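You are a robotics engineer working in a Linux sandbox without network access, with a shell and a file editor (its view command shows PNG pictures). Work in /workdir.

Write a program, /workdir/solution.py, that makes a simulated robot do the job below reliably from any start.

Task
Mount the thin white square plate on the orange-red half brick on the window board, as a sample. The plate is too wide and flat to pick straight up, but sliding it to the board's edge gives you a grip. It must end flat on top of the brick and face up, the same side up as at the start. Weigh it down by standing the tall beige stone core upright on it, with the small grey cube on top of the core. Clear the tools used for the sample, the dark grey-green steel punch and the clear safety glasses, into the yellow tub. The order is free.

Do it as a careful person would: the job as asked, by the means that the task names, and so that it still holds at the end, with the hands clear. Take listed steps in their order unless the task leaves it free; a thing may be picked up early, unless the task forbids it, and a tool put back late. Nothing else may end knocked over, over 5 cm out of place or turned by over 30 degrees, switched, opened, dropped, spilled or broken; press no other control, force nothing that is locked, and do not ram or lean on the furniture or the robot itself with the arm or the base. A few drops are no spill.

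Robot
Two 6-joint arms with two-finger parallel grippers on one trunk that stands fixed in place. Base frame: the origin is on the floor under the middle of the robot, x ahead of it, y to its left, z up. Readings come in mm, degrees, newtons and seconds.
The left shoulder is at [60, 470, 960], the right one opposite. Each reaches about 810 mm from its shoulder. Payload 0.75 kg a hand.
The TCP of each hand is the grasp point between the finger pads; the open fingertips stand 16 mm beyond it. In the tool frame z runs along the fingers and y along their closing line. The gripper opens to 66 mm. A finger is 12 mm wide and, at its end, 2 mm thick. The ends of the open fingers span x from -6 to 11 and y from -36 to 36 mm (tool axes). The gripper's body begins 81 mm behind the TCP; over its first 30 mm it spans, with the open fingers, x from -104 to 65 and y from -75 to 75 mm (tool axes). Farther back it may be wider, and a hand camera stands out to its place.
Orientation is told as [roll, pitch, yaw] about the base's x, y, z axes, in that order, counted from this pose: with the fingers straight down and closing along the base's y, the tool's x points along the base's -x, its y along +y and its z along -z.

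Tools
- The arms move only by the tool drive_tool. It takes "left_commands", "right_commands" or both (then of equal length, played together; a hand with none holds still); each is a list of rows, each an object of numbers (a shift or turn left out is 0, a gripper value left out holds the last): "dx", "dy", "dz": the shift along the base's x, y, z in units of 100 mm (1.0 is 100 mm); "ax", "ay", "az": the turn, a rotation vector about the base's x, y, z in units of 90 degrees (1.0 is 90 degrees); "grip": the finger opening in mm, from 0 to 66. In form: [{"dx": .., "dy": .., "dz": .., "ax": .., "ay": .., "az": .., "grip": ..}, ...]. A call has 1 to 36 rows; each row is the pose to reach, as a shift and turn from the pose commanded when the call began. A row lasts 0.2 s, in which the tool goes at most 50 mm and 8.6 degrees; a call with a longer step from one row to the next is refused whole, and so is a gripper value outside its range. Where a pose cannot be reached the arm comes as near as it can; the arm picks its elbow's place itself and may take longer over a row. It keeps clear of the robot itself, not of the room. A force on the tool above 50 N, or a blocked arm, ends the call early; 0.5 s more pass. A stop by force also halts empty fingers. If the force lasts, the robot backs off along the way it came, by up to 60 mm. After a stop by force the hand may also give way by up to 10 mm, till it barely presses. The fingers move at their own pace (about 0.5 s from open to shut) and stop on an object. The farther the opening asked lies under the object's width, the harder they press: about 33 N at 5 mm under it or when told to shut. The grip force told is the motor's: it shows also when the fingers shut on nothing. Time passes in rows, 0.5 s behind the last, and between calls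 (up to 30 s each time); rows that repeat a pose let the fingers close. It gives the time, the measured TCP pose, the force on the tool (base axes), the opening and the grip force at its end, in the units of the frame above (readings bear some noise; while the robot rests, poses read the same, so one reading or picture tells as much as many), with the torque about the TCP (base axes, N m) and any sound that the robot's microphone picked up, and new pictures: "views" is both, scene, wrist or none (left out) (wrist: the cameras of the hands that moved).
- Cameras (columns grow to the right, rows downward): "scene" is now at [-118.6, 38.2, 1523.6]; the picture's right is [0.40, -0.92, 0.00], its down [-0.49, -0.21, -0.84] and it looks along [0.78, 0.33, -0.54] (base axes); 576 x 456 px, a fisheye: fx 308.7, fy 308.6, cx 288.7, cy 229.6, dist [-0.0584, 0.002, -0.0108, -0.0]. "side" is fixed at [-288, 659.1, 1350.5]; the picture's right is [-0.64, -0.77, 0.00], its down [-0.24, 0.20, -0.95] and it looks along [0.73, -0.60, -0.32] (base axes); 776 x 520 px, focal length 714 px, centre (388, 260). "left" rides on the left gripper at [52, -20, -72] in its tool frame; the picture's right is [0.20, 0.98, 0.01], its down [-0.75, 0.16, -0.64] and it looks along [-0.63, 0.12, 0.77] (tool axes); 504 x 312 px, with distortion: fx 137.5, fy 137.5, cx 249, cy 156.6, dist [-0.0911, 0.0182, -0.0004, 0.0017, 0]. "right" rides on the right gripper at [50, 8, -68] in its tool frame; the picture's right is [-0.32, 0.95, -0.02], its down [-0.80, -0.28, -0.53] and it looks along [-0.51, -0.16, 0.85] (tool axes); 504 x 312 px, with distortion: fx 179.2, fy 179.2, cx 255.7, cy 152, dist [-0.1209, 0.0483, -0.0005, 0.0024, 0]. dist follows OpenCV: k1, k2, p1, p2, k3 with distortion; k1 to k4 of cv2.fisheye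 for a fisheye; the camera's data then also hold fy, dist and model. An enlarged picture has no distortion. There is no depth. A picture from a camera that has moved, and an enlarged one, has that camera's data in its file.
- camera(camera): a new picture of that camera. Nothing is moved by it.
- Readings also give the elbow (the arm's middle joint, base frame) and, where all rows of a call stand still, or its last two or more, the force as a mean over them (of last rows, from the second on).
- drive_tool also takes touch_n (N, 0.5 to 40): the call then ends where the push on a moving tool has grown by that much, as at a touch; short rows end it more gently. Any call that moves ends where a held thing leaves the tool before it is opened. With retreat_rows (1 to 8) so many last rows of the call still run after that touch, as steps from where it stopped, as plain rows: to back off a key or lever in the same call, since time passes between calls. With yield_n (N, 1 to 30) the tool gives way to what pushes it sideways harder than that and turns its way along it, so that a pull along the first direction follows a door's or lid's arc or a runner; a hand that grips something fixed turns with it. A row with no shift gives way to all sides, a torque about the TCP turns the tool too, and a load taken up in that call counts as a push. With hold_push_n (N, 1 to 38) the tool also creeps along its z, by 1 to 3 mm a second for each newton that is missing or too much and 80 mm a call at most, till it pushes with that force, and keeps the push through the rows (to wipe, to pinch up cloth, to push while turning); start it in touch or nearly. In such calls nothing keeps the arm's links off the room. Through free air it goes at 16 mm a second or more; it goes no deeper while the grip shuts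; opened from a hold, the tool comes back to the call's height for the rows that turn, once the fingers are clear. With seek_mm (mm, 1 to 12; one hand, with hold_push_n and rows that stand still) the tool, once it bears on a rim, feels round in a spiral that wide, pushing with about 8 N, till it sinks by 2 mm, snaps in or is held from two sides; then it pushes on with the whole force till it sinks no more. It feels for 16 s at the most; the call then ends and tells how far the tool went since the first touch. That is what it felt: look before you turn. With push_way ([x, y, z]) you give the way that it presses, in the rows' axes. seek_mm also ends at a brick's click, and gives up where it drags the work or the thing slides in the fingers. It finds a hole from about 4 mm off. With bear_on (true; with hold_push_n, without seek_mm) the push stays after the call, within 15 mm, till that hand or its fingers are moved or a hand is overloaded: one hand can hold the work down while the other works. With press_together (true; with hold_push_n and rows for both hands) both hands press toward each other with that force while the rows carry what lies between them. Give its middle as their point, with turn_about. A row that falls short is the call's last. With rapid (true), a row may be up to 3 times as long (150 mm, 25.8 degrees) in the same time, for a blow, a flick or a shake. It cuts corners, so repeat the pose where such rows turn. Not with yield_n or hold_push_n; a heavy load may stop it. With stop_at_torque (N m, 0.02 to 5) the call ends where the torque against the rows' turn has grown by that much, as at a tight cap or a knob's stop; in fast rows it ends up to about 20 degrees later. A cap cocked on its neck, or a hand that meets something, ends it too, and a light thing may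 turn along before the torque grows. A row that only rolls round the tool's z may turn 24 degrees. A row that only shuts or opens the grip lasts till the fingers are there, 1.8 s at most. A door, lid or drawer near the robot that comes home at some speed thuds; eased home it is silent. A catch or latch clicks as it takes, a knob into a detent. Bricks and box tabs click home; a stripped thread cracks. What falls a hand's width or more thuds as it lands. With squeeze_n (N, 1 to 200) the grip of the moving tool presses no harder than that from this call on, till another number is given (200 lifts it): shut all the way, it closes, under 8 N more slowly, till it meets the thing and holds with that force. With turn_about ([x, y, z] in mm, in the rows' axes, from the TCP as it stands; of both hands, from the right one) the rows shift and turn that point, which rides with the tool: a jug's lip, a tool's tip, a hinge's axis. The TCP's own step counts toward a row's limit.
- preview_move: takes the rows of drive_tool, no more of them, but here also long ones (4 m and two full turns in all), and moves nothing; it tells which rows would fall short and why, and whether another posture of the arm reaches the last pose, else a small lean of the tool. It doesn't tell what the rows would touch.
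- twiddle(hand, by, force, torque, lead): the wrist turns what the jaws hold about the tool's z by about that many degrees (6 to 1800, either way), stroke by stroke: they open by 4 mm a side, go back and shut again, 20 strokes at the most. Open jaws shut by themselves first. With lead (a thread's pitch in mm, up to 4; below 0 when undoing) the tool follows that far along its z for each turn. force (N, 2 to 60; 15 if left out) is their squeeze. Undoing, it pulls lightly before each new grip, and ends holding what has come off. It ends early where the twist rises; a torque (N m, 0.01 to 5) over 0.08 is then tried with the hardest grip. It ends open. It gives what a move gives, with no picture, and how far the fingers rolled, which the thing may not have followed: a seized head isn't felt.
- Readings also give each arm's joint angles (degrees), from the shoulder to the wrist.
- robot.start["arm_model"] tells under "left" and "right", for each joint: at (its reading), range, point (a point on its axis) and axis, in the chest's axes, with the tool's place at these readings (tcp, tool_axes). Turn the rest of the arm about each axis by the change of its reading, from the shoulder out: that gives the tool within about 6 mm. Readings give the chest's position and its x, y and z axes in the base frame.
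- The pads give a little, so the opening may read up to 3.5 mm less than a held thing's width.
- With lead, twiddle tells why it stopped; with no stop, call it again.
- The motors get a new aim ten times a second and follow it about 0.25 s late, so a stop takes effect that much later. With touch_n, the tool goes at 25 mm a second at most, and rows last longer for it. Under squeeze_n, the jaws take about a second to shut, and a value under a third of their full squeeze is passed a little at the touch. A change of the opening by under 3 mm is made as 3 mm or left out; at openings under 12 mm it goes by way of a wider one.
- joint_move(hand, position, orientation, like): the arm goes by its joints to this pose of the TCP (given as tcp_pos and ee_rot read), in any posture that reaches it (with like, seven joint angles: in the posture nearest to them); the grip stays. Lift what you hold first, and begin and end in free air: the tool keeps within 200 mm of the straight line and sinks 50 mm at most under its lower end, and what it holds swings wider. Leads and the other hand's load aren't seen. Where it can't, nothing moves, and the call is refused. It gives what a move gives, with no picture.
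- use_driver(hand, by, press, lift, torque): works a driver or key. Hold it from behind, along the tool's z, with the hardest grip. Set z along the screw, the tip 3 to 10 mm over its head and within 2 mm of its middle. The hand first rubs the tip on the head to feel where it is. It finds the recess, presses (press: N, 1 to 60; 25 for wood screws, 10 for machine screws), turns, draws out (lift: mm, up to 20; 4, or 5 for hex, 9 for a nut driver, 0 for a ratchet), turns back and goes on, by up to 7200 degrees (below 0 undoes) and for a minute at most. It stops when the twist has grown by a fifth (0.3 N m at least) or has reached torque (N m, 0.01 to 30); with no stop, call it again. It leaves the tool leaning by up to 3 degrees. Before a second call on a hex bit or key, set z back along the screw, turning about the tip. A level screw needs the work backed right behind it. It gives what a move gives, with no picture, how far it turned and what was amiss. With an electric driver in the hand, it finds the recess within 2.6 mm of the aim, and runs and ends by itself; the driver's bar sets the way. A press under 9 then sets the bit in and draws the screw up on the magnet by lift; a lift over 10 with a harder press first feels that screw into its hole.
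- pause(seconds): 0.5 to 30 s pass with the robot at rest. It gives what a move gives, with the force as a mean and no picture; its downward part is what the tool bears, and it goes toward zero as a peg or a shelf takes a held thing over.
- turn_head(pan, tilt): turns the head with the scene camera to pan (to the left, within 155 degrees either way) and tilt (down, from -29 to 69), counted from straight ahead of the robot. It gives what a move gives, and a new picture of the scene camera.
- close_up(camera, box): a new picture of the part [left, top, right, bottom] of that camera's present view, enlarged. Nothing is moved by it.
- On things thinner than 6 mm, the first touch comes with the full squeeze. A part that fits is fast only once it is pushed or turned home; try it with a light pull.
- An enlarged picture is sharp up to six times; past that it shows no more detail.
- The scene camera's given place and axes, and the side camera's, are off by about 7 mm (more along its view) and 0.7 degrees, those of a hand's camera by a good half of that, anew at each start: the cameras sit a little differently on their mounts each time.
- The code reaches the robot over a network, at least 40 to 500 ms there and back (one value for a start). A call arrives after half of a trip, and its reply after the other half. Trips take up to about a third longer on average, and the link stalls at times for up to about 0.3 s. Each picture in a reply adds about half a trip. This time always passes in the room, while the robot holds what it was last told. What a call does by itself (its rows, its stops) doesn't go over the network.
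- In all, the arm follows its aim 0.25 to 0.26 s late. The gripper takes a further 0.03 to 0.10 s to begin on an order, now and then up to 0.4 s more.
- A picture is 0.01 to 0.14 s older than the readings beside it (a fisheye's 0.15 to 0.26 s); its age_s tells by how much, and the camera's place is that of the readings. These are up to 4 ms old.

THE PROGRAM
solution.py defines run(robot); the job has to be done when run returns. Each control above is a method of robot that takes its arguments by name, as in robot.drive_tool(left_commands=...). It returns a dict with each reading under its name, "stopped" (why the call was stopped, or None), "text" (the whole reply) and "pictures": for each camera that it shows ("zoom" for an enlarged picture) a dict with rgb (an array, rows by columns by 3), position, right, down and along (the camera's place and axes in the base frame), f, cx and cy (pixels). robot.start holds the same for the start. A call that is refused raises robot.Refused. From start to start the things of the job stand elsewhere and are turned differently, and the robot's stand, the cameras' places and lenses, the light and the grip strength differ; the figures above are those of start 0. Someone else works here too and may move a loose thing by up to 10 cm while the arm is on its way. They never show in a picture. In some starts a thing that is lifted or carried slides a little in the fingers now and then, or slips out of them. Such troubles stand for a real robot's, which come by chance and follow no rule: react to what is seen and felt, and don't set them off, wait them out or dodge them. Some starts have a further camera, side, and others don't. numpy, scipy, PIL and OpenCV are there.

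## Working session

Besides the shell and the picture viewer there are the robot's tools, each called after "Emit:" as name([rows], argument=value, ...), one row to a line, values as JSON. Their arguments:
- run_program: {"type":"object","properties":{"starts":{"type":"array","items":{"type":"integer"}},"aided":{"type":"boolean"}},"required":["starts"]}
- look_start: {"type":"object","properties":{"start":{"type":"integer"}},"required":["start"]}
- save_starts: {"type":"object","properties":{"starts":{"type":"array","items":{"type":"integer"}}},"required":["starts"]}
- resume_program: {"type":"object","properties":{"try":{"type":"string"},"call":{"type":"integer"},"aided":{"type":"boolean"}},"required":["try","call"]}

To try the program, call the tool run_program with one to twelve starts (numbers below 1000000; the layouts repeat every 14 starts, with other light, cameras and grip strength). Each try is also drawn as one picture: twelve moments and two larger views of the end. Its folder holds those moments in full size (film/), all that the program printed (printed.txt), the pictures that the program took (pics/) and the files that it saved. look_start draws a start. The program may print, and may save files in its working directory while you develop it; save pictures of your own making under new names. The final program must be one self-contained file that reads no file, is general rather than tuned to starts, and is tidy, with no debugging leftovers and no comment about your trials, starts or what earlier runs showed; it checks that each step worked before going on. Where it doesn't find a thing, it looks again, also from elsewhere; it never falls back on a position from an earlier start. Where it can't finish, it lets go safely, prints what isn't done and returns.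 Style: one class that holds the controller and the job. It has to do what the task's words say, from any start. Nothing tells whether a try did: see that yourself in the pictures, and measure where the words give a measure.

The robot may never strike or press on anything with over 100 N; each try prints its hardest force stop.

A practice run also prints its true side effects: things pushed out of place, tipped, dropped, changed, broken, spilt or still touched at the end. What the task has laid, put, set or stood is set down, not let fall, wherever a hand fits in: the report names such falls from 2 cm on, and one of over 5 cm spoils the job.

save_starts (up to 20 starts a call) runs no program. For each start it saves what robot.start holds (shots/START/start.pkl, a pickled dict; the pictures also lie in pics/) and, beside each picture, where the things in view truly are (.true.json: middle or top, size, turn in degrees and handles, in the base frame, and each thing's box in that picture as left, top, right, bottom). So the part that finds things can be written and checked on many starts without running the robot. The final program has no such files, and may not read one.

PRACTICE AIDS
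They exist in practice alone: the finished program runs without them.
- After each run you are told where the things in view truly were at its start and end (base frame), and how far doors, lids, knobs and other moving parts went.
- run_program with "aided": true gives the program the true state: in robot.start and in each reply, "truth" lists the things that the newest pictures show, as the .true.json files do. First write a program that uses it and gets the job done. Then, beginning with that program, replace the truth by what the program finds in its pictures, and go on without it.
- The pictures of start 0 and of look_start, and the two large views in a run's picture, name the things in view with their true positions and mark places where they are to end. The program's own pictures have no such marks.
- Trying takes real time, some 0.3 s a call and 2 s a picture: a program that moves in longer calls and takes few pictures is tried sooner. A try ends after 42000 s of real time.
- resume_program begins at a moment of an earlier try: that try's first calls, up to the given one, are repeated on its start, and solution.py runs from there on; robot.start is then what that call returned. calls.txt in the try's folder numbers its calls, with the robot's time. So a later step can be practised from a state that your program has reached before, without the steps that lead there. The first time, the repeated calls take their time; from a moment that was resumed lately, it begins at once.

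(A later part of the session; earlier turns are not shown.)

```bash
cd /workdir; cat src/p3_move.py src/p4_calib.py
```

```text
    # ---------------------------------------------------------------- keeping clear

    @staticmethod
    def surface_points(block, spacing):
        block = block.reshape(2, 2, 2, 3)
        lengths = [np.linalg.norm(np.diff(block, axis=axis), axis=-1).max() for axis in range(3)]
        weights = [np.linspace((1, 0), (0, 1), int(length / spacing) + 2) for length in lengths]
        grid = np.einsum("ai,bj,ck,ijkl->abcl", *weights, block)
        outer = np.ones(grid.shape[:3], bool)
        outer[1:-1, 1:-1, 1:-1] = False
        return grid[outer]

    def tub_content(self):
        return {name: self.floor_of("tub") @ pose for name, pose in self.cleared.items()
                if "tub" in self.things}

    def obstacles(self, ignore=()):
        """Name, pose and half size of all that an arm may meet."""
        boxes = [("table", np.eye(4), OWN_TABLE)] + [(name, self.board, ROOM[name]) for name in ROOM]
        if not self.things:
            boxes.append(("things", self.board, UNSURVEYED))
        found = [(name, frame @ self.shift(*np.mean(box, 0)), np.ptp(box, axis=0) / 2)
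                 for name, frame, box in boxes]
        found += [(name, pose, np.array(SIZES[name]) / 2)
                  for name, pose in {**self.things, **self.tub_content()}.items()]
        return [obstacle for obstacle in found if obstacle[0] not in ignore]

    def gap(self, poses, points, obstacles, enough=40):
        """For each pose, the least distance from its points to the obstacles, up to enough."""
        gaps = np.full(len(poses), float(enough))
        middle = points.mean(0)
        radius = np.linalg.norm(points - middle, axis=1).max()
        for name, pose, half in obstacles:
            local = np.linalg.inv(pose) @ poses
            near = self.distance(name, half, self.apply(local, [middle]))[:, 0] - radius < gaps
            if near.any():
                distances = self.distance(name, half, self.apply(local[near], points))
                gaps[near] = np.minimum(gaps[near], distances.min(1))
        return gaps

    @staticmethod
    def distance(name, half, points):
        """The signed distance of points in an obstacle's frame from its surface."""
        x, y, z = np.moveaxis(points, -1, 0)
        if name == "core":
            beyond = [np.hypot(x, y) - half[X]]
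        elif name == "punch":
            beyond = [np.abs(x) - half[X], np.hypot(y, z) - np.interp(x, (-91, -52), (3, 12))]
        elif name == "tub":
            radius = np.interp(z, (-half[Z], half[Z]), (TUB_FOOT_RADIUS, half[X]))
            beyond = [np.abs(np.hypot(x, y) - radius + TUB_WALL / 2) - TUB_WALL / 2]
        else:
            beyond = [np.abs(x) - half[X], np.abs(y) - half[Y]]
        beyond = np.array(beyond + [np.abs(z) - half[Z]])
        return np.sqrt((np.maximum(beyond, 0) ** 2).sum(0)) + np.minimum(beyond.max(0), 0)

    def thing_points(self, name):
        if name == "glasses":
            half = np.array(SIZES[name]) / 2
            return self.surface_points(self.corners(-half, half), 12)
        points = self.edge_models[name][0]
        return points[::len(points) // 250 + 1]

    def leeway(self, hand, joints):
        """How far postures are from the nearest joint limit."""
        angles = joints - self.joint_errors[hand]
        return np.minimum(angles - JOINT_LIMITS[0], JOINT_LIMITS[1] - angles).min(-1)

    def clearance(self, hand, joints, opening=None, touching=()):
        """The room round the arm in each posture. Fingers and load may be touching some obstacles."""
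        links, everything, others = self.link_poses(hand, joints), self.obstacles(), self.obstacles(touching)
        parts = self.arm_parts(hand, self.opening(hand) if opening is None else opening)
        gaps = [self.gap(links[3], self.surface_points(block, 9), others) for _, block in parts[:2]]
        for link, block in parts[2:]:
            spacing, padding = (16, 2) if link == 3 else (30, 10)
            points = self.surface_points(block, spacing)
            gaps.append(self.gap(links[link], points, everything, 40 + padding) - padding)
        if hand in self.held and opening is None:
            name, in_hand = self.held[hand]
            sagged = self.shift(z=-SAG * WEIGHTS[name]) @ links[3] @ in_hand
            gaps.append(self.gap(sagged, self.thing_points(name), others))
        return np.min(gaps, 0)

    @staticmethod
    def difference(start, end):
        """The shift and the turn, as a rotation vector, that lead from poses to other poses."""
        turn = end[..., :3, :3] @ np.swapaxes(start[..., :3, :3], -1, -2)
        return end[..., :3, 3] - start[..., :3, 3], Rotation.from_matrix(turn).as_rotvec(degrees=True)

    def line(self, start, end, spacing=8):
        """Poses along the straight way between two poses."""
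        offset, turn = self.difference(start, end)
        count = int(max(np.linalg.norm(offset), 3 * np.linalg.norm(turn)) / spacing) + 2
        shares = np.linspace(0, 1, count)[:, None]
        poses = self.shift(*(start[:3, 3] + shares * offset).T)
        poses[:, :3, :3] = Rotation.from_rotvec(shares * turn, degrees=True).as_matrix() @ start[:3, :3]
        return poses

    def between(self, hand, start, end):
        """Postures from one to another: a load goes straight if it can, else by the joints."""
        if hand in self.held:
            line = self.line(*self.tool_pose(hand, np.array([start, end])))
            path = np.vstack([start, self.postures(hand, line[1:-1], start, self.load(hand)), end])
            if np.abs(np.diff(path, axis=0)).max() < 12 and self.leeway(hand, path).min() > 0:
                return path
        return np.linspace(start, end, int(np.abs((end - start) * JOINT_LEVERS).sum() / 14) + 2)

    def vias(self, hand, ends):
        """Clear postures to pass between two others: raised, drawn back or folded ones."""
        direct = self.between(hand, *ends)
        anchors = self.tool_pose(hand, direct[[0, len(direct) // 2, -1]])
        back, up = self.combinations((-80, -40, 0, 50, 110, 180), (0, 30, 70, 130, 200))
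        poses = [*(self.shift(-back, 0, up)[:, None] @ anchors), anchors @ self.shift(z=-70)]
        vias = self.postures(hand, np.vstack(poses), ends[0], self.load(hand))
        if hand not in self.held:
            folded = np.tile(FOLDED, (16, 1))
            folded[:, 0], folded[:, 5] = self.combinations((*ends[:, 0], 45, 80),
                                                           (*ends[:, 5], 0, 120))
            vias = np.vstack([vias, folded])
        vias = vias[self.leeway(hand, vias) > 4]
        return vias[self.clearance(hand, vias) > 10]

    def too_heavy(self, hand, path):
        """Tells whether the shoulder would have to rise on a path where it can't."""
        strained = self.strain(hand, path[1:], self.load(hand)) > MOST_STRAIN + 0.2
        return np.minimum(np.diff(path[:, 1]), 0)[strained].sum() < -0.7

    def route(self, hand, goal):
        """The legs of a short, clear way to a posture. A load stays over the board if it can."""
        ends = np.array([self.goal(hand), goal])
        nodes, at_ends = np.vstack([ends, self.vias(hand, ends)]), self.clearance(hand, ends)
        beyond = np.maximum(40 - self.on_board(self.tool_pose(hand, nodes))[:, X], 0)
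        tolls, legs = 30 + 5 * beyond * (hand in self.held), {}
        for margin in (25, 12, 4) if at_ends[1] > -3 else ():
            costs = np.linalg.norm((nodes[:, None] - nodes) * JOINT_LEVERS, axis=-1) + tolls
            while True:
                lengths, previous = dijkstra(costs, indices=0, return_predecessors=True)
                if np.isinf(lengths[1]):
                    break
                chain = [1]
                while chain[0] != 0:
                    chain.insert(0, previous[chain[0]])
                pairs = list(zip(chain, chain[1:]))
                for pair in pairs:
                    if pair not in legs:
                        leg = self.between(hand, *nodes[list(pair)])
                        legs[pair] = leg, self.clearance(hand, leg)
                    leg, room = legs[pair]
                    away = np.linalg.norm((leg[:, None] - ends) * JOINT_LEVERS, axis=-1)
                    needed = np.minimum((at_ends - 2 + margin * away / 250).min(1), margin)
                    if (room < needed).any() or self.too_heavy(hand, leg):
                        costs[pair] = np.inf
                        break
                else:
                    return [legs[pair][0] for pair in pairs]
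        raise self.Setback(f"the {hand} arm has no clear way")

    # ---------------------------------------------------------------- moving

    def load(self, hand):
        return self.held[hand][0] if hand in self.held else None

    def joint_loads(self, hand, joints, load):
        """For each joint, 1 and gravity's torque about it in N m: what its lag depends on."""
        upper, fore, wrist, tool = self.link_poses(hand, joints)
        masses = [(0.9, fore), (0.8, wrist), (0.35 + WEIGHTS.get(load, 0), tool)]
        axes = [(upper, Y, 0), (upper, Y, 1), (fore, Y, 1), (fore, X, SIDES[hand]), (wrist, Y, 1),
                (tool, Z, 0)]
        loads = np.ones(np.shape(joints) + (2,))
        for joint, (link, axis, sign) in enumerate(axes):
            lever = sum(mass * (at - link)[..., :3, 3] for mass, at in masses[joint // 2:])
            torque = np.cross(lever, (0, 0, -9.81e-3))
            loads[..., joint, 1] = sign * (torque * link[..., :3, axis]).sum(-1)
        return loads

    def strain(self, hand, joints, load):
        """Gravity's torque on the shoulder. A load counts for more as the elbow gets straight."""
        stretch = np.maximum(56 - joints[..., 2], 0) / 4
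        return self.joint_loads(hand, joints, load)[..., 1, 1] + stretch * WEIGHTS.get(load, 0)

    def postures(self, hand, poses, start, load):
        """Joint angles for tool poses, coming from a start with a load.

        Where the shoulder would have to rise and can't, the hand swings about the vertical instead.
        """
        joints = self.joints_for(hand, poses)
        stuck = (self.strain(hand, start, load) > MOST_STRAIN) & (joints[..., 1] < start[..., 1])
        if not stuck.any():
            return joints
        local = np.linalg.inv(self.base_errors[hand]) @ poses
        tcp, along = local[..., :3, 3] - SHOULDERS[hand], HAND * local[..., :3, Z]
        elbow = self.turn(Y, start[..., 1])[..., :3, :3] @ UPPER_ARM
        drop = np.clip((elbow - tcp + along)[..., Z], -FOREARM, FOREARM)
        crook = self.corner(*np.linalg.norm([tcp[..., :2], along[..., :2]], axis=-1),
                            elbow[..., X] + np.sqrt(FOREARM ** 2 - drop ** 2))
        bearing = self.heading(tcp) + SIDES[hand] * np.sign(start[..., 3] - 15) * crook
        place = self.shift(*np.moveaxis(poses[..., :3, 3], -1, 0))
        swung = place @ self.turn(Z, bearing - self.heading(along)) @ np.linalg.inv(place) @ poses
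        return np.where(stuck[..., None], self.joints_for(hand, swung), joints)

    def send(self, hand, aims, **options):
        """Commands tool poses in turn, with more rows where a step is too long for one."""
        poses = [self.aims[hand]]
        for aim in aims:
            offset, turn = self.difference(poses[-1], aim)
            too_long = np.linalg.norm(offset) > 49 or np.linalg.norm(turn) > 8
            poses += list(self.line(poses[-1], aim, 22)[1:]) if too_long else [aim]
        poses = np.array(poses[1:])
        while len(poses):
            offsets, turns = self.difference(self.aims[hand], poses[:36])
            fits = np.linalg.norm(np.diff(turns, axis=0), axis=1) < 8.5
            count = 1 + int(np.cumprod(fits).sum())
            rows = [dict(zip(("dx", "dy", "dz", "ax", "ay", "az"), map(float, row)))
                    for row in np.c_[offsets / 100, turns / 90][:count]]
            self.aims[hand], poses = poses[count - 1], poses[count:]
            self.drive(hand, rows, **options)

    def drive(self, hand, rows, **options):
        """Sends rows. After a stop, the arm is aimed anew at where it has got to."""
        self.reading = self.robot.drive_tool(**{f"{hand}_commands": rows}, **options)
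        reason = self.reading["stopped"]
        if reason:
            self.goals[hand], self.slack[hand] = self.read_joints(hand), np.full(6, 0.5)
            self.trim = np.zeros(3)
            self.aims[hand] = self.aim_for(hand, self.goal(hand))
            self.attempt(self.reset_aim, hand)
            raise self.Setback(f"the {hand} arm was stopped: {reason}")

    def goal(self, hand):
        """The posture that an arm was last meant to take."""
        return self.goals[hand] + self.joint_errors[hand]

    def follow(self, hand, path, pace):
        """Moves along postures at up to pace mm a row."""
        offsets, turns = self.difference(*self.tool_pose(hand, np.array([path[:-1], path[1:]])))
        steps = np.max([np.linalg.norm(offsets, axis=1), 5.5 * np.linalg.norm(turns, axis=1),
                        4 * np.abs(np.diff(path, axis=0)).max(1)], 0)
        marks = np.r_[0, np.cumsum(steps + 1e-6)]
        times = np.linspace(0, 1, int(1.5 * marks[-1] / pace) + 3)[1:]
        eased = marks[-1] * times ** 2 * (3 - 2 * times)
        targets = np.transpose([np.interp(eased, marks, angles) for angles in path.T])
        self.send(hand, [self.aim_for(hand, target) for target in targets])

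    def aim_for(self, hand, joints):
        """Makes a posture the arm's goal, and gives the pose to command: ahead by each joint's lag.

        A joint's slack goes from 0, while its angle falls, to 1, while it rises.
        """
        slack, load = self.slack[hand], self.load(hand)
        slack[:] = np.clip(slack + (joints - self.goal(hand)) * JOINT_LEVERS / 1.2, 0, 1)
        if self.strain(hand, joints, load) > MOST_STRAIN + 0.2:
            slack[1] = 1
        self.goals[hand] = joints - self.joint_errors[hand]
        falling, rising = (self.lags[hand] * self.joint_loads(hand, joints, load)).sum(-1)
        pose = self.tool_pose(hand, self.goals[hand] - falling - slack * (rising - falling))
        return np.linalg.inv(self.base_errors[hand]) @ self.shift(*self.trim) @ pose

    def learn_lags(self, hand):
        """Corrects the lags by what the arm, in free air, misses its goal by."""
        loads, slack = self.joint_loads(hand, self.goal(hand), self.load(hand)), self.slack[hand]
        miss = np.clip(self.joints(hand) - self.goal(hand), -1.5, 1.5) * [slack == 0, slack == 1]
        self.lags[hand] += 0.5 * loads * (miss / (loads ** 2).sum(1))[..., None]

    def miss(self, hand, pose):
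        offset, turn = self.difference(self.tool(hand), pose)
        return np.linalg.norm(offset) + np.linalg.norm(turn)

    def glide(self, hand, pose, pace=10):
        """Moves the tool straight to a pose."""
        start = self.goal(hand)
        line = self.line(self.tool_pose(hand, start), pose)
        path = np.vstack([start, self.postures(hand, line[1:], start, self.load(hand))])
        if np.abs(np.diff(path, axis=0)).max() > 25:
            raise self.Setback(f"the {hand} arm can't go straight there")
        self.follow(hand, path, pace)

    def close_in(self, hand, poses):
        """Glides through poses, trimming its aim by what it misses them by."""
        for pose in poses:
            for _ in range(3):
                self.glide(hand, pose)
                miss = (pose - self.tool(hand))[:3, 3]
                self.trim = np.clip(self.trim + 0.75 * miss, -12, 12)
                left = np.linalg.norm([miss[X], miss[Y], min(miss[Z], 0)])
                if left < 2.5:
                    break
            if left > 7:
                raise self.Setback(f"something is in the {hand} hand's way")

    @staticmethod
    def overtravel(hand, pose, force):
        """How far below a pose the soft arm has to aim to press down with a force in N."""
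        reach = np.linalg.norm(pose[..., :2, 3] - SHOULDERS[hand][:2], axis=-1)
        return 1.5 + force * (reach / 640) ** 2

    def feel(self, hand, pose, above=7, below=16):
        """Lowers the tool in small steps from above a pose till it bears on something."""
        self.close_in(hand, self.shift(z=np.array([above + 11, above])) @ pose)
        firm = self.overtravel(hand, pose, 3.5)
        for height in np.arange(above, -below - firm, -max(0.7 * firm, 2.5))[1:]:
            self.glide(hand, self.shift(z=height) @ pose)
            reached = self.tool(hand)[Z, 3] - pose[Z, 3]
            if reached - height > firm + (2 if reached > 3 else 0):
                return
        raise self.Setback(f"the {hand} hand met nothing to bear on")

    def travel(self, hand, pose):
        """Moves the tool to a pose by a clear way."""
        self.trim = np.zeros(3)
        for leg in self.route(hand, self.postures(hand, pose, self.goal(hand), self.load(hand))):
            self.follow(hand, leg, 24 if hand in self.held else 40)
            self.learn_lags(hand)

    def set_fingers(self, hand, opening, **options):
        self.drive(hand, [{"grip": float(opening)}] * 2, **options)

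    def rest_pose(self, hand):
        return (self.shift(REST_X, SHOULDERS[hand][Y], REST_Z) @ self.turn(Z, -70 * SIDES[hand])
                @ self.turn(Y, 180))

    def reset_aim(self, hand):
        """Commands the present aim outright, so that later rows count from a known pose."""
        aim = self.aims[hand]
        angles = Rotation.from_matrix((aim @ self.turn(Y, 180))[:3, :3]).as_euler("xyz", degrees=True)
        self.reading = self.robot.joint_move(
            hand=hand, position=aim[:3, 3].tolist(), orientation=angles.tolist(),
            like=list(self.reading[f"{hand}_joint angles"]))

    def draw_back(self, hand):
        """Brings a hand to rest while the room is unknown: toward the trunk first, then sideways."""
        tool = self.tool(hand)
        self.glide(hand, self.shift(REST_X - tool[X, 3], 0, REST_Z - tool[Z, 3]) @ tool, 40)
        self.reset_aim(hand)
        self.glide(hand, self.rest_pose(hand), 40)

    def rest(self, hand):
        if self.miss(hand, self.rest_pose(hand)) > 40:
            self.travel(hand, self.rest_pose(hand))
            self.reset_aim(hand)

    # ---------------------------------------------------------------- the board and the calibration

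    def find_board(self, view):
        """Sets the board's frame by its white front face, a bright line that ends at the corner."""
        level = self.shift(z=self.board[Z, 3])
        xs, ys = np.arange(150, 520), np.arange(-540, 620, 2)
        plan, seen = self.plan_view(view, level, xs, ys)
        light = cv2.blur(self.log_image(plan, 1).mean(2), (3, 1))
        step = np.roll(light, 2, 0) - np.roll(light, -2, 0)
        band = cv2.blur(light, (1, 5))
        ridge = np.roll(band, 4, 0) - np.maximum(np.roll(band, -5, 0), np.roll(band, 16, 0))
        ridge = np.clip(ridge, 0, 0.3) * cv2.erode(seen.astype(np.uint8), np.ones((41, 3)))
        columns = np.arange(len(ys))
        slopes, starts = self.combinations(np.arange(-0.3, 0.3, 0.004), np.arange(30, len(xs) - 30, 2))
        lines = np.clip(starts[:, None] + np.outer(slopes, ys), 8, len(xs) - 9).astype(int)
        rows = lines[ridge[lines, columns].sum(1).argmax()]
        bright = ridge[rows, columns] > 0.4 * np.percentile(ridge[rows, columns], 70)
        end = np.cumsum(bright - 0.6).argmin()
        bright[:end] = False
        if bright.sum() < 200:
            raise self.Setback("the board's edge isn't to be seen")
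        rows = rows - 6 + step[rows + np.arange(-6, 7)[:, None], columns].argmax(0)
        points = np.float32(np.c_[ys, xs[rows]][bright])
        run, rise, y, x = cv2.fitLine(points, cv2.DIST_HUBER, 0, 0.01, 0.001).ravel()
        self.board = (self.shift(x + (ys[end] - y) * rise / run, ys[end]) @ level
                      @ self.turn(Z, -np.degrees(np.arctan(rise / run))))

    def board_plan(self, view):
        return self.plan_view(view, self.board, np.arange(BOARD_DEPTH), np.arange(*WORK_SPAN))

    def grain(self, view):
        """The speckles of the board as seen from above, and where the view shows them."""
        plan, seen = self.board_plan(view)
        image = self.log_image(plan, 1.3)
        image = np.dstack([image.mean(2), image[..., 0] - image[..., 2]])
        return np.tanh((image - cv2.GaussianBlur(image, (0, 0), 6)) / 0.08) * seen[..., None], seen

    def match_grain(self, view, scene, reach, half=16):
        """Pixels of a hand's view and of the scene view that show the same spots of the board."""
        grain, seen = self.grain(view)
        reference = np.pad(self.grain(scene)[0], ((reach, reach), (reach, reach), (0, 0)))
        size, pairs = 2 * half + 1, []
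        for i, j in itertools.product(*[range(0, length - size, 16) for length in seen.shape]):
            if not seen[i:i + size, j:j + size].all():
                continue
            scores = cv2.matchTemplate(reference[i:i + size + 2 * reach, j:j + size + 2 * reach],
                                       grain[i:i + size, j:j + size], cv2.TM_CCOEFF_NORMED)
            _, best, _, (b, a) = cv2.minMaxLoc(scores)
            if best < 0.5 or not (0 < a < 2 * reach and 0 < b < 2 * reach):
                continue
            before, after = scores[[a - 1, a], [b, b - 1]], scores[[a + 1, a], [b, b + 1]]
            peak = (a, b) + (before - after) / (2 * (before + after - 2 * best) - 1e-9)
            scores[max(a - 4, 0):a + 5, max(b - 4, 0):b + 5] = -1
            if scores.max() < best - 0.12:
                pairs.append([(i, j), (i, j) + peak - reach])
        if len(pairs) < 12:
            return None
        pairs = np.swapaxes(pairs, 0, 1) + (half, half + WORK_SPAN[0])
        _, agree = cv2.findHomography(*pairs, cv2.RANSAC, 0.5 + reach / 14)
        if agree is None or agree.sum() < 12:
            return None
        pairs = pairs[:, agree.ravel() > 0][:, ::int(agree.sum()) // 60 + 1]
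        spots = self.apply(self.board, np.pad(pairs, ((0, 0), (0, 0), (0, 1))))
        return view, self.project(view, spots[0]), self.project(scene, spots[1])

    def adjust(self, scene, matches):
        """Fits the errors of the arms and the cameras' mounts, and the board's height, to matched spots."""
        def small_pose(values):
            return self.make_pose(values[:3], Rotation.from_rotvec(values[3:] / 10, degrees=True))

        def residuals(values):
            self.board[Z, 3] = USUAL_BOARD_HEIGHT + 15 * values[0]
            self.mount_errors["scene"] = small_pose(7 * values[1:7])
            for hand, own in zip(SIDES, values[7:].reshape(2, 3, 6)):
                shoulder = self.shift(*SHOULDERS[hand])
                self.joint_errors[hand], self.mount_errors[hand] = 2 * own[0], small_pose(4 * own[1])
                self.base_errors[hand] = shoulder @ small_pose(4 * own[2]) @ np.linalg.inv(shoulder)
            misses = [self.project(view, self.unproject(scene, spots, self.board[Z, 3])) - pixels
                      for view, pixels, spots in matches]
            return np.r_[1.5 * np.concatenate(misses).ravel(), values]

        residuals(least_squares(residuals, np.zeros(43), loss="soft_l1", max_nfev=15).x)

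    def hand_pose(self, position, bearing, lean, spin=0.0):
        """Tool poses with the fingers leaning from straight down toward a bearing."""
        return position @ self.turn(Z, bearing) @ self.turn(Y, 180 - lean) @ self.turn(Z, spin)

    def outlooks(self, hand, count):
        """Clear postures, as unlike as can be, from which a hand's camera looks at the board."""
        ranges = np.array([(150, 700), (-100, 100), (-20, 65), (-130, 130), (260, 400)])
        y, bearing, lean, spin, distance = np.random.default_rng(0).uniform(*ranges.T, (12000, 5)).T
        poses = self.hand_pose(self.board @ self.shift(BOARD_DEPTH / 2, y), bearing, lean, spin)
        sight = self.mounts[hand] @ self.turn(X, -6) @ self.shift(z=distance)
        joints = self.joints_for(hand, poses @ self.shift(*-sight[:, :3, 3].T))
        merit = -(poses @ sight)[:, Z, Z] - 0.5
        usable = (self.leeway(hand, joints) > 10) & (merit > 0.1)
        usable[usable] = self.clearance(hand, joints[usable]) > 35
        joints, merit, chosen = joints[usable], merit[usable], [self.joints(hand)]
        for _ in range(min(count, len(joints))):
            novelty = np.linalg.norm((joints[:, None] - chosen) * JOINT_LEVERS, axis=-1).min(1)
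            chosen.append(joints[np.argmax(novelty * np.sqrt(merit))])
        tour = [chosen.pop(0)]
        while chosen:
            tour.append(chosen.pop(np.abs(np.array(chosen) - tour[-1]).max(1).argmin()))
        return [self.tool_pose(hand, posture) for posture in tour[1:]]

    def views_from_hands(self, count):
        views = []
        for hand in self.hands:
            for pose in self.outlooks(hand, count):
                self.travel(hand, pose)
                views.append(self.hand_view(hand))
            self.rest(hand)
        return views

    def calibrate(self):
        """Finds the board, and the true places of cameras and hands from their views of it."""
        for hand in SIDES:
            self.draw_back(hand)
        self.reading = self.robot.turn_head(pan=10, tilt=48)
        self.head_picture = self.reading["pictures"]["scene"]
        scene = self.scene_view(self.apply(self.board, self.corners((210, -480, 0), (620, 620, 150))))
        self.find_board(scene)
        views = self.views_from_hands(8)
        for reach in (50, 10, 6):
            matches = [self.match_grain(view, scene, reach) for view in views]
            matches = [match for match in matches if match]
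            if len(matches) < 3:
                raise self.Setback("the hands' cameras don't make out the board")
            self.adjust(scene, matches)
            self.find_board(scene)
        for camera in {"scene"} | {view["camera"] for view in views}:
            plans = [self.board_plan(view) for view in views + [scene] if view["camera"] == camera]
            self.board_colours[camera] = np.median(
                np.vstack([self.log_image(plan, 1)[seen] for plan, seen in plans]), 0)
        self.hands = [hand for hand in SIDES if sum(view["camera"] == hand for view, _, _ in matches) > 2]
```

```bash
cd /workdir; cat src/p5_find.py
```

```text
    # ---------------------------------------------------------------- finding things

    def convex_parts(self, name):
        half = np.array(SIZES[name]) / 2
        if name == "tub":
            return [self.rod((0, 0, -half[Z]), (0, 0, half[Z]), TUB_FOOT_RADIUS, half[X], 48)]
        if name == "core":
            return [self.rod((0, 0, -half[Z]), (0, 0, half[Z]), half[X], sides=32)]
        if name == "punch":
            return [self.rod((-50, 0, 0), (78, 0, 0), 12, sides=6),
                    self.rod((-91, 0, 0), (-52, 0, 0), 2.5, 11, 6),
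                    self.rod((82, 0, 0), (91, 0, 0), 11, sides=6)]
        if name == "glasses":
            bow = [(-66, -2), (-40, -16.5), (40, -16.5), (66, -2)]
            wires = [(2.2, [(x, y, 16) for x, y in bow]),
                     (2.2, [(66, -2, 15), (-30, 15, 0.5), (-50, 17, -17)]),
                     (2.2, [(-66, -2, 15), (30, 9.5, 1.5), (50, 11.5, -16)]),
                     (0.4, [(-66, -2, 13)] + [(x, y, -18.5) for x, y in bow] + [(66, -2, 13)])]
            return [self.rod(a, b, radius) for radius, line in wires for a, b in zip(line, line[1:])]
        bevel = {"brick": 4, "plate": 1}.get(name, 0)
        return [np.vstack([self.corners(-inner, inner) for inner in half - bevel * (1 - np.eye(3))])]

    def edge_model(self, name):
        """Points on a thing's edges, each with the edge's direction and its two faces' normals."""
        samples = []
        for part in self.convex_parts(name):
            hull = ConvexHull(part)
            for face, neighbours in enumerate(hull.neighbors):
                for corner, other in enumerate(neighbours):
                    normals = hull.equations[[face, other], :3]
                    start, end = part[np.delete(hull.simplices[face], corner)]
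                    length = np.linalg.norm(end - start)
                    if face < other and normals[0] @ normals[1] < 0.9999:
                        count = int(length / (1.5 if name == "punch" and length < 60 else 4))
                        samples += [(start + (end - start) * (i + 0.5) / count,
                                     (end - start) / length, *normals) for i in range(count)]
        return np.swapaxes(samples, 0, 1)

    def outline(self, name, pose, view):
        """The edge points that a view would show of a thing, their direction bins, inner points."""
        points, directions, first, second = self.edge_models[name]
        to_eye = (np.linalg.inv(pose) @ self.camera_pose(view))[:3, 3] - points
        facing = (first * to_eye).sum(1) > 0, (second * to_eye).sum(1) > 0
        sharp = ((first * second).sum(1) < 0.3) & (name != "glasses")
        shown = (facing[0] != facing[1]) | (facing[0] & sharp)
        if name == "punch":
            shown[sharp] = np.where(np.abs(first[:, X]) < 0.9, *facing)[sharp]
        edge = self.apply(pose, points[shown])
        step = self.project(view, edge + directions[shown] @ pose[:3, :3].T) - self.project(view, edge)
        bins = np.round(np.arctan2(step[:, 1], step[:, 0]) / np.pi * EDGE_BINS).astype(int)
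        inner = np.transpose(self.combinations(*[(-0.3, 0, 0.3)] * 3)) * SIZES[name]
        if name == "glasses":
            inner[:, Y] = -16.5
        if name == "punch":
            inner = inner * (1.05, 1, 1) + (14, 0, 0)
        return edge, bins % EDGE_BINS, self.apply(pose, inner)

    @staticmethod
    def log_image(rgb, blur):
        return np.log(cv2.GaussianBlur(rgb.astype(np.float32), (0, 0), blur) + 8)

    def edge_maps(self, view):
        """For each direction, how clearly a straight edge runs through each pixel, from 0 to 1."""
        if "edges" not in view:
            image = self.log_image(view["rgb"], 0.6)
            image = 2 * image - image.mean(2, keepdims=True)
            rows, columns = np.mgrid[-8:9, -8:9]
            maps = []
            for angle in np.arange(EDGE_BINS) * np.pi / EDGE_BINS:
                along = columns * np.cos(angle) + rows * np.sin(angle)
                across = rows * np.cos(angle) - columns * np.sin(angle)
                halves = []
                for middle in (-3.5, 3.5):
                    kernel = across * np.exp(-across ** 2 / 1.6 - (along - middle) ** 2 / 8)
                    kernel -= np.abs(kernel) * kernel.sum() / np.abs(kernel).sum()
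                    halves.append(cv2.filter2D(image, -1, 2 * kernel / np.abs(kernel).sum()))
                maps.append(np.sqrt(np.maximum(np.einsum("ijk,ijk->ij", *halves) / 3, 0)))
            maps = np.maximum(np.array(maps) - 0.7 * np.roll(maps, EDGE_BINS // 2, 0), 0)
            view["edges"] = maps / (maps + 0.1)
        return view["edges"]

    def evidence(self, name, view, hidden):
        """Edge maps and the thing's colour map; hidden pixels speak neither for nor against it."""
        image = self.log_image(view["rgb"], 1.5) - self.board_colours[view["camera"]]
        usual, spread = np.float32(COLOURS[name])
        tones = cv2.transform(image, np.array([(1, -1, 0), (0, -1, 1), (0, 1, 0)]))
        colour = 1 / (1 + (((tones - usual) / spread) ** 2).mean(2) ** 2)
        if name == "punch":
            green = np.uint8(np.clip(128 - 500 * (tones[..., 0] + tones[..., 1]), 0, 255))
            excess = cv2.blur(np.float32(green), (5, 5)) - cv2.medianBlur(green, 151)
            colour = np.sqrt(colour) * np.clip((excess - 8) / 22, 0, 1)
        maps = np.concatenate([self.edge_maps(view), colour[None]], dtype=np.float32)
        seen = cv2.erode((view["seen"] & ~hidden).astype(np.uint8), np.ones((5, 5)), borderValue=0) > 0
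        maps[:-1, ~seen], maps[-1, ~seen] = UNSEEN, 0.5
        return view, maps, seen

    def rate(self, name, pose, offsets, evidence, most=200):
        """How well the pictures bear out the thing at a pose, shifted by each of the offsets."""
        pose, offsets = self.shift(*offsets.mean(0)) @ pose, offsets - offsets.mean(0)
        total = 0
        for view, maps, _ in evidence:
            edge, bins, inner = self.outline(name, pose, view)
            every = len(edge) // most + 1
            edge, bins, inner = edge[::every], bins[::every], inner[::2]
            camera = view["lens"] @ np.linalg.inv(self.camera_pose(view))[:3]
            base = np.float32(np.vstack([edge, inner]) @ camera[:, :3].T + camera[:, 3]).T
            u, v, depth = base[:, None] + np.float32(camera[:, :3] @ offsets.T)[:, :, None]
            depth = np.maximum(depth, 1)
            columns = np.clip(u / depth + 0.5, 0, maps.shape[2] - 1).astype(np.int32)
            rows = np.clip(v / depth + 0.5, 0, maps.shape[1] - 1).astype(np.int32)
            layers = np.r_[bins, np.full(len(inner), EDGE_BINS)].astype(np.int32)
            values = maps.take((layers * maps.shape[1] + rows) * maps.shape[2] + columns)
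            sharpness = values[:, :len(edge)].sum(1) / max(len(edge), 1)
            total += sharpness * (0.3 + 0.7 * values[:, len(edge):].mean(1))
        return total / len(evidence) * SCORE_FACTORS.get(name, 1)

    def refine(self, name, pose, evidence, frame, steps=(1.5, 0.4)):
        """The best pose nearby, shifted in the frame's x and y and turned about its z."""
        radius = np.linalg.norm(SIZES[name]) / 2
        for step in steps:
            offsets = np.transpose(self.combinations(*[np.arange(-4, 5) * step] * 2)) @ frame[:3, :2].T
            turned = self.turned(name, pose, frame, np.degrees(np.arange(-3, 4) * step / radius))
            scores = np.array([self.rate(name, each, offsets, evidence) for each in turned])
            i, j = np.unravel_index(scores.argmax(), scores.shape)
            pose = self.shift(*offsets[j]) @ turned[i]
        return scores.max(), pose

    @staticmethod
    def turned(name, pose, frame, angles):
        """A thing's pose turned on the spot about the frame's z, unless that changes nothing."""
        if name in ("tub", "core") and abs(pose[:3, Z] @ frame[:3, Z]) > 0.99:
            return pose[None]
        poses = np.tile(pose, (len(angles), 1, 1))
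        turns = Rotation.from_rotvec(np.outer(angles, frame[:3, Z]), degrees=True)
        poses[:, :3, :3] = turns.as_matrix() @ pose[:3, :3]
        return poses

    def search(self, name, pose, evidence, frame, reach, swing):
        """The best score and pose within reach along the frame's x and y, and swing about its z."""
        coarse = [(view, np.array([cv2.dilate(layer, np.ones((5, 5))) for layer in maps]), seen)
                  for view, maps, seen in evidence]
        y, x = self.combinations(*[np.arange(-far, far + 1, 4) for far in reach[::-1]])
        offsets = np.c_[x, y] @ frame[:3, :2].T
        count = int(np.radians(swing) * np.linalg.norm(SIZES[name]) / 10) + 1
        turned = self.turned(name, pose, frame, np.linspace(-swing, swing, 2 * count + 1))
        strips = np.array_split(offsets, int(reach[1] / 80) + 1)
        scores = np.array([np.concatenate([self.rate(name, each, strip, coarse, 50) for strip in strips])
                           for each in turned])
        best_turn, best = scores.argmax(0), scores.max(0)
        found = []
        while len(found) < 4 + 2 * len(strips) and best.max() > 0.7 * scores.max():
            j = best.argmax()
            guess = self.shift(*offsets[j]) @ turned[best_turn[j]]
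            guesses = self.turned(name, guess, frame, (0, 180) if swing >= 180 else (0,))
            found += [self.refine(name, each, evidence, frame, (1.5,)) for each in guesses]
            best[np.linalg.norm(offsets - offsets[j], axis=1) < 9] = 0
        return self.refine(name, max(found, key=lambda each: each[0])[1], evidence, frame, (1.0, 0.3))

    def height_of(self, name, pose):
        """How far a thing's middle is above its lowest point."""
        return -(np.vstack(self.convex_parts(name)) @ pose[..., Z, :3, None]).min((-2, -1))

    def top_of(self, name):
        """A level frame in the middle of a thing's top."""
        pose = self.things[name]
        return self.shift(*pose[:3, 3]) @ self.shift(z=self.height_of(name, pose))

    def on_board(self, pose):
        return (np.linalg.inv(self.board) @ pose)[..., :3, 3]

    def hidden_by(self, view, things):
        blocks = [self.apply(pose, np.vstack(self.convex_parts(name))) for name, pose in things.items()]
        return self.covered(view, blocks, 1)

    def find(self, name, views, found):
        """The best score and pose of a thing anywhere on the board or on its support."""
        evidence = [self.evidence(name, view, self.hidden_by(view, found)) for view in views]
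        middle = self.board @ self.shift(BOARD_DEPTH / 2, np.mean(WORK_SPAN))
        reach, results = (BOARD_DEPTH / 2, np.ptp(WORK_SPAN) / 2 - 30), []
        support = found.get(SUPPORTS.get(name))
        if support is not None:
            rise = self.height_of(SUPPORTS[name], support) + SIZES[name][Z] / 2
            bare = [self.evidence(name, view, np.zeros_like(view["seen"])) for view in views]
            score, pose = self.search(name, self.shift(*support[:3, 3]) @ self.shift(z=rise), bare,
                                      self.board, (36, 36), SWINGS[name])
            if name == "plate" or self.on_board(support)[Z] > self.height_of(SUPPORTS[name], support) + 20:
                results.append((0.85 * score, pose))
        for roll in ROLLS.get(name, (0,)):
            attitude = self.turn(X, roll)
            pose = middle @ self.shift(z=self.height_of(name, attitude)) @ attitude
            results.append(self.search(name, pose, evidence, self.board, reach, SWINGS[name]))
            if max(score for score, _ in results) > 1.4 * GOOD_SCORE:
                break
        return max(results, key=lambda result: result[0])

    def evidence_near(self, name, pose, views):
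        """Evidence for a thing near a pose, hidden where other things are nearer to the camera."""
        loads = {held: self.tool(hand) @ at for hand, (held, at) in self.held.items()}
        others = {other: at for other, at in {**self.things, **loads}.items() if other != name}
        evidence = []
        for view in views:
            eye = self.camera_pose(view)
            nearer = {other: at for other, at in others.items()
                      if np.linalg.norm((at - eye)[:3, 3]) < np.linalg.norm((pose - eye)[:3, 3])}
            evidence.append(self.evidence(name, view, self.hidden_by(view, nearer)))
        return evidence

    def confirm(self, name, pose, evidence, hidden_score=1.05 * GOOD_SCORE):
        """The score and best fit of a thing near a pose. What no view shows gets the hidden score."""
        score, pose = self.refine(name, pose, evidence, self.board)
        shown = 0
        for view, _, seen in evidence:
            pixels = self.project(view, self.outline(name, pose, view)[0])
            columns, rows = np.clip(pixels, 0, np.array(seen.shape[::-1]) - 1).astype(int).T
            shown += seen[rows, columns].mean()
        total = score * len(evidence) - NEUTRAL_SCORE * (len(evidence) - shown)
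        return (total + hidden_score * max(1 - shown, 0)) / max(shown, 1), pose

    def board_view(self):
        space = self.corners((-60, WORK_SPAN[0], 0), (BOARD_DEPTH, WORK_SPAN[1], 260))
        return self.scene_view(self.apply(self.board, space))

    def locate(self, name, views, found):
        """The best score and pose of a thing: where it was last, or anywhere else."""
        guesses = [(self.find(name, views, found)[1], POOR_SCORE)]
        if name in self.things:
            guesses.append((self.things[name], GOOD_SCORE))
        options = [self.confirm(name, guess, self.evidence_near(name, guess, views), hidden_score)
                   for guess, hidden_score in guesses]
        return max([(score * (self.on_board(pose)[X] > 0), pose) for score, pose in options],
                   key=lambda option: option[0])

    def survey(self):
        """Finds all things outside the tub, with the arms at rest; if need be, from the hands."""
        for hand in SIDES:
            self.rest(hand)
        views, found = [self.board_view()], {}
        for name in SIZES:
            score, pose = self.locate(name, views[:1], found)
            if score < GOOD_SCORE and name not in self.cleared:
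                views += [] if views[1:] else self.views_from_hands(2)
                score, pose = self.locate(name, views, found)
            if score > (1.15 * GOOD_SCORE if name in self.cleared else FAIR_SCORE):
                found[name] = pose
                self.cleared.pop(name, None)
        self.cleared.update({name: pose for name, pose in self.dropped.items() if name not in found})
        self.things, self.dropped = found, {}

    def has_moved(self, name, views, doubt=True):
        """Tells whether the views show a thing better at another place nearby, and notes that."""
        pose = self.things[name]
        evidence = self.evidence_near(name, pose, views)
        score, _ = self.confirm(name, pose, evidence)
        if score > GOOD_SCORE and not doubt:
            return False
        across = self.shift(*self.board[:3, X] * (BOARD_DEPTH / 2 - self.on_board(pose)[X])) @ pose
        _, rival = self.search(name, across, evidence, self.board, (BOARD_DEPTH / 2, 110), SWINGS[name])
        rival_score, rival = self.confirm(name, rival, evidence, NEUTRAL_SCORE)
        if np.linalg.norm((rival - pose)[:3, 3]) > 12 and rival_score > max(GOOD_SCORE, 1.15 * score):
            self.things[name] = rival
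            return True
        if doubt and score < POOR_SCORE:
            raise self.Setback(f"lost sight of the {name}")
        return False

    def look_again(self, name, views):
        """Tells whether someone has moved any of the things. The named one has to be in sight."""
        moved = [self.has_moved(other, views, other == name) for other in self.things]
        return any(moved)

    def refit_load(self, hand, views):
        """Finds how the held thing has slid or swung between the pads."""
        name, in_hand = self.held[hand]
        tool = self.tool(hand)
        pose, size = tool @ in_hand, SIZES[name]
        evidence = self.evidence_near(name, pose, views)
        lengthwise = self.heading(self.turn(X, -90) @ in_hand[:, np.argmax(size)])
        pads = tool @ self.turn(X, 90) @ self.turn(Z, lengthwise)
        score, near = self.refine(name, pose, evidence, pads, (0.8, 0.3))
        reach = np.minimum(0.33 * max(size), (48, 24))
        rival_score, rival = self.search(name, pose, evidence, pads, reach, 30)
        slid = rival_score > SLID_FACTORS.get(name, 1.2) * score
        self.held[hand] = name, np.linalg.inv(tool) @ (rival if slid else near)
```

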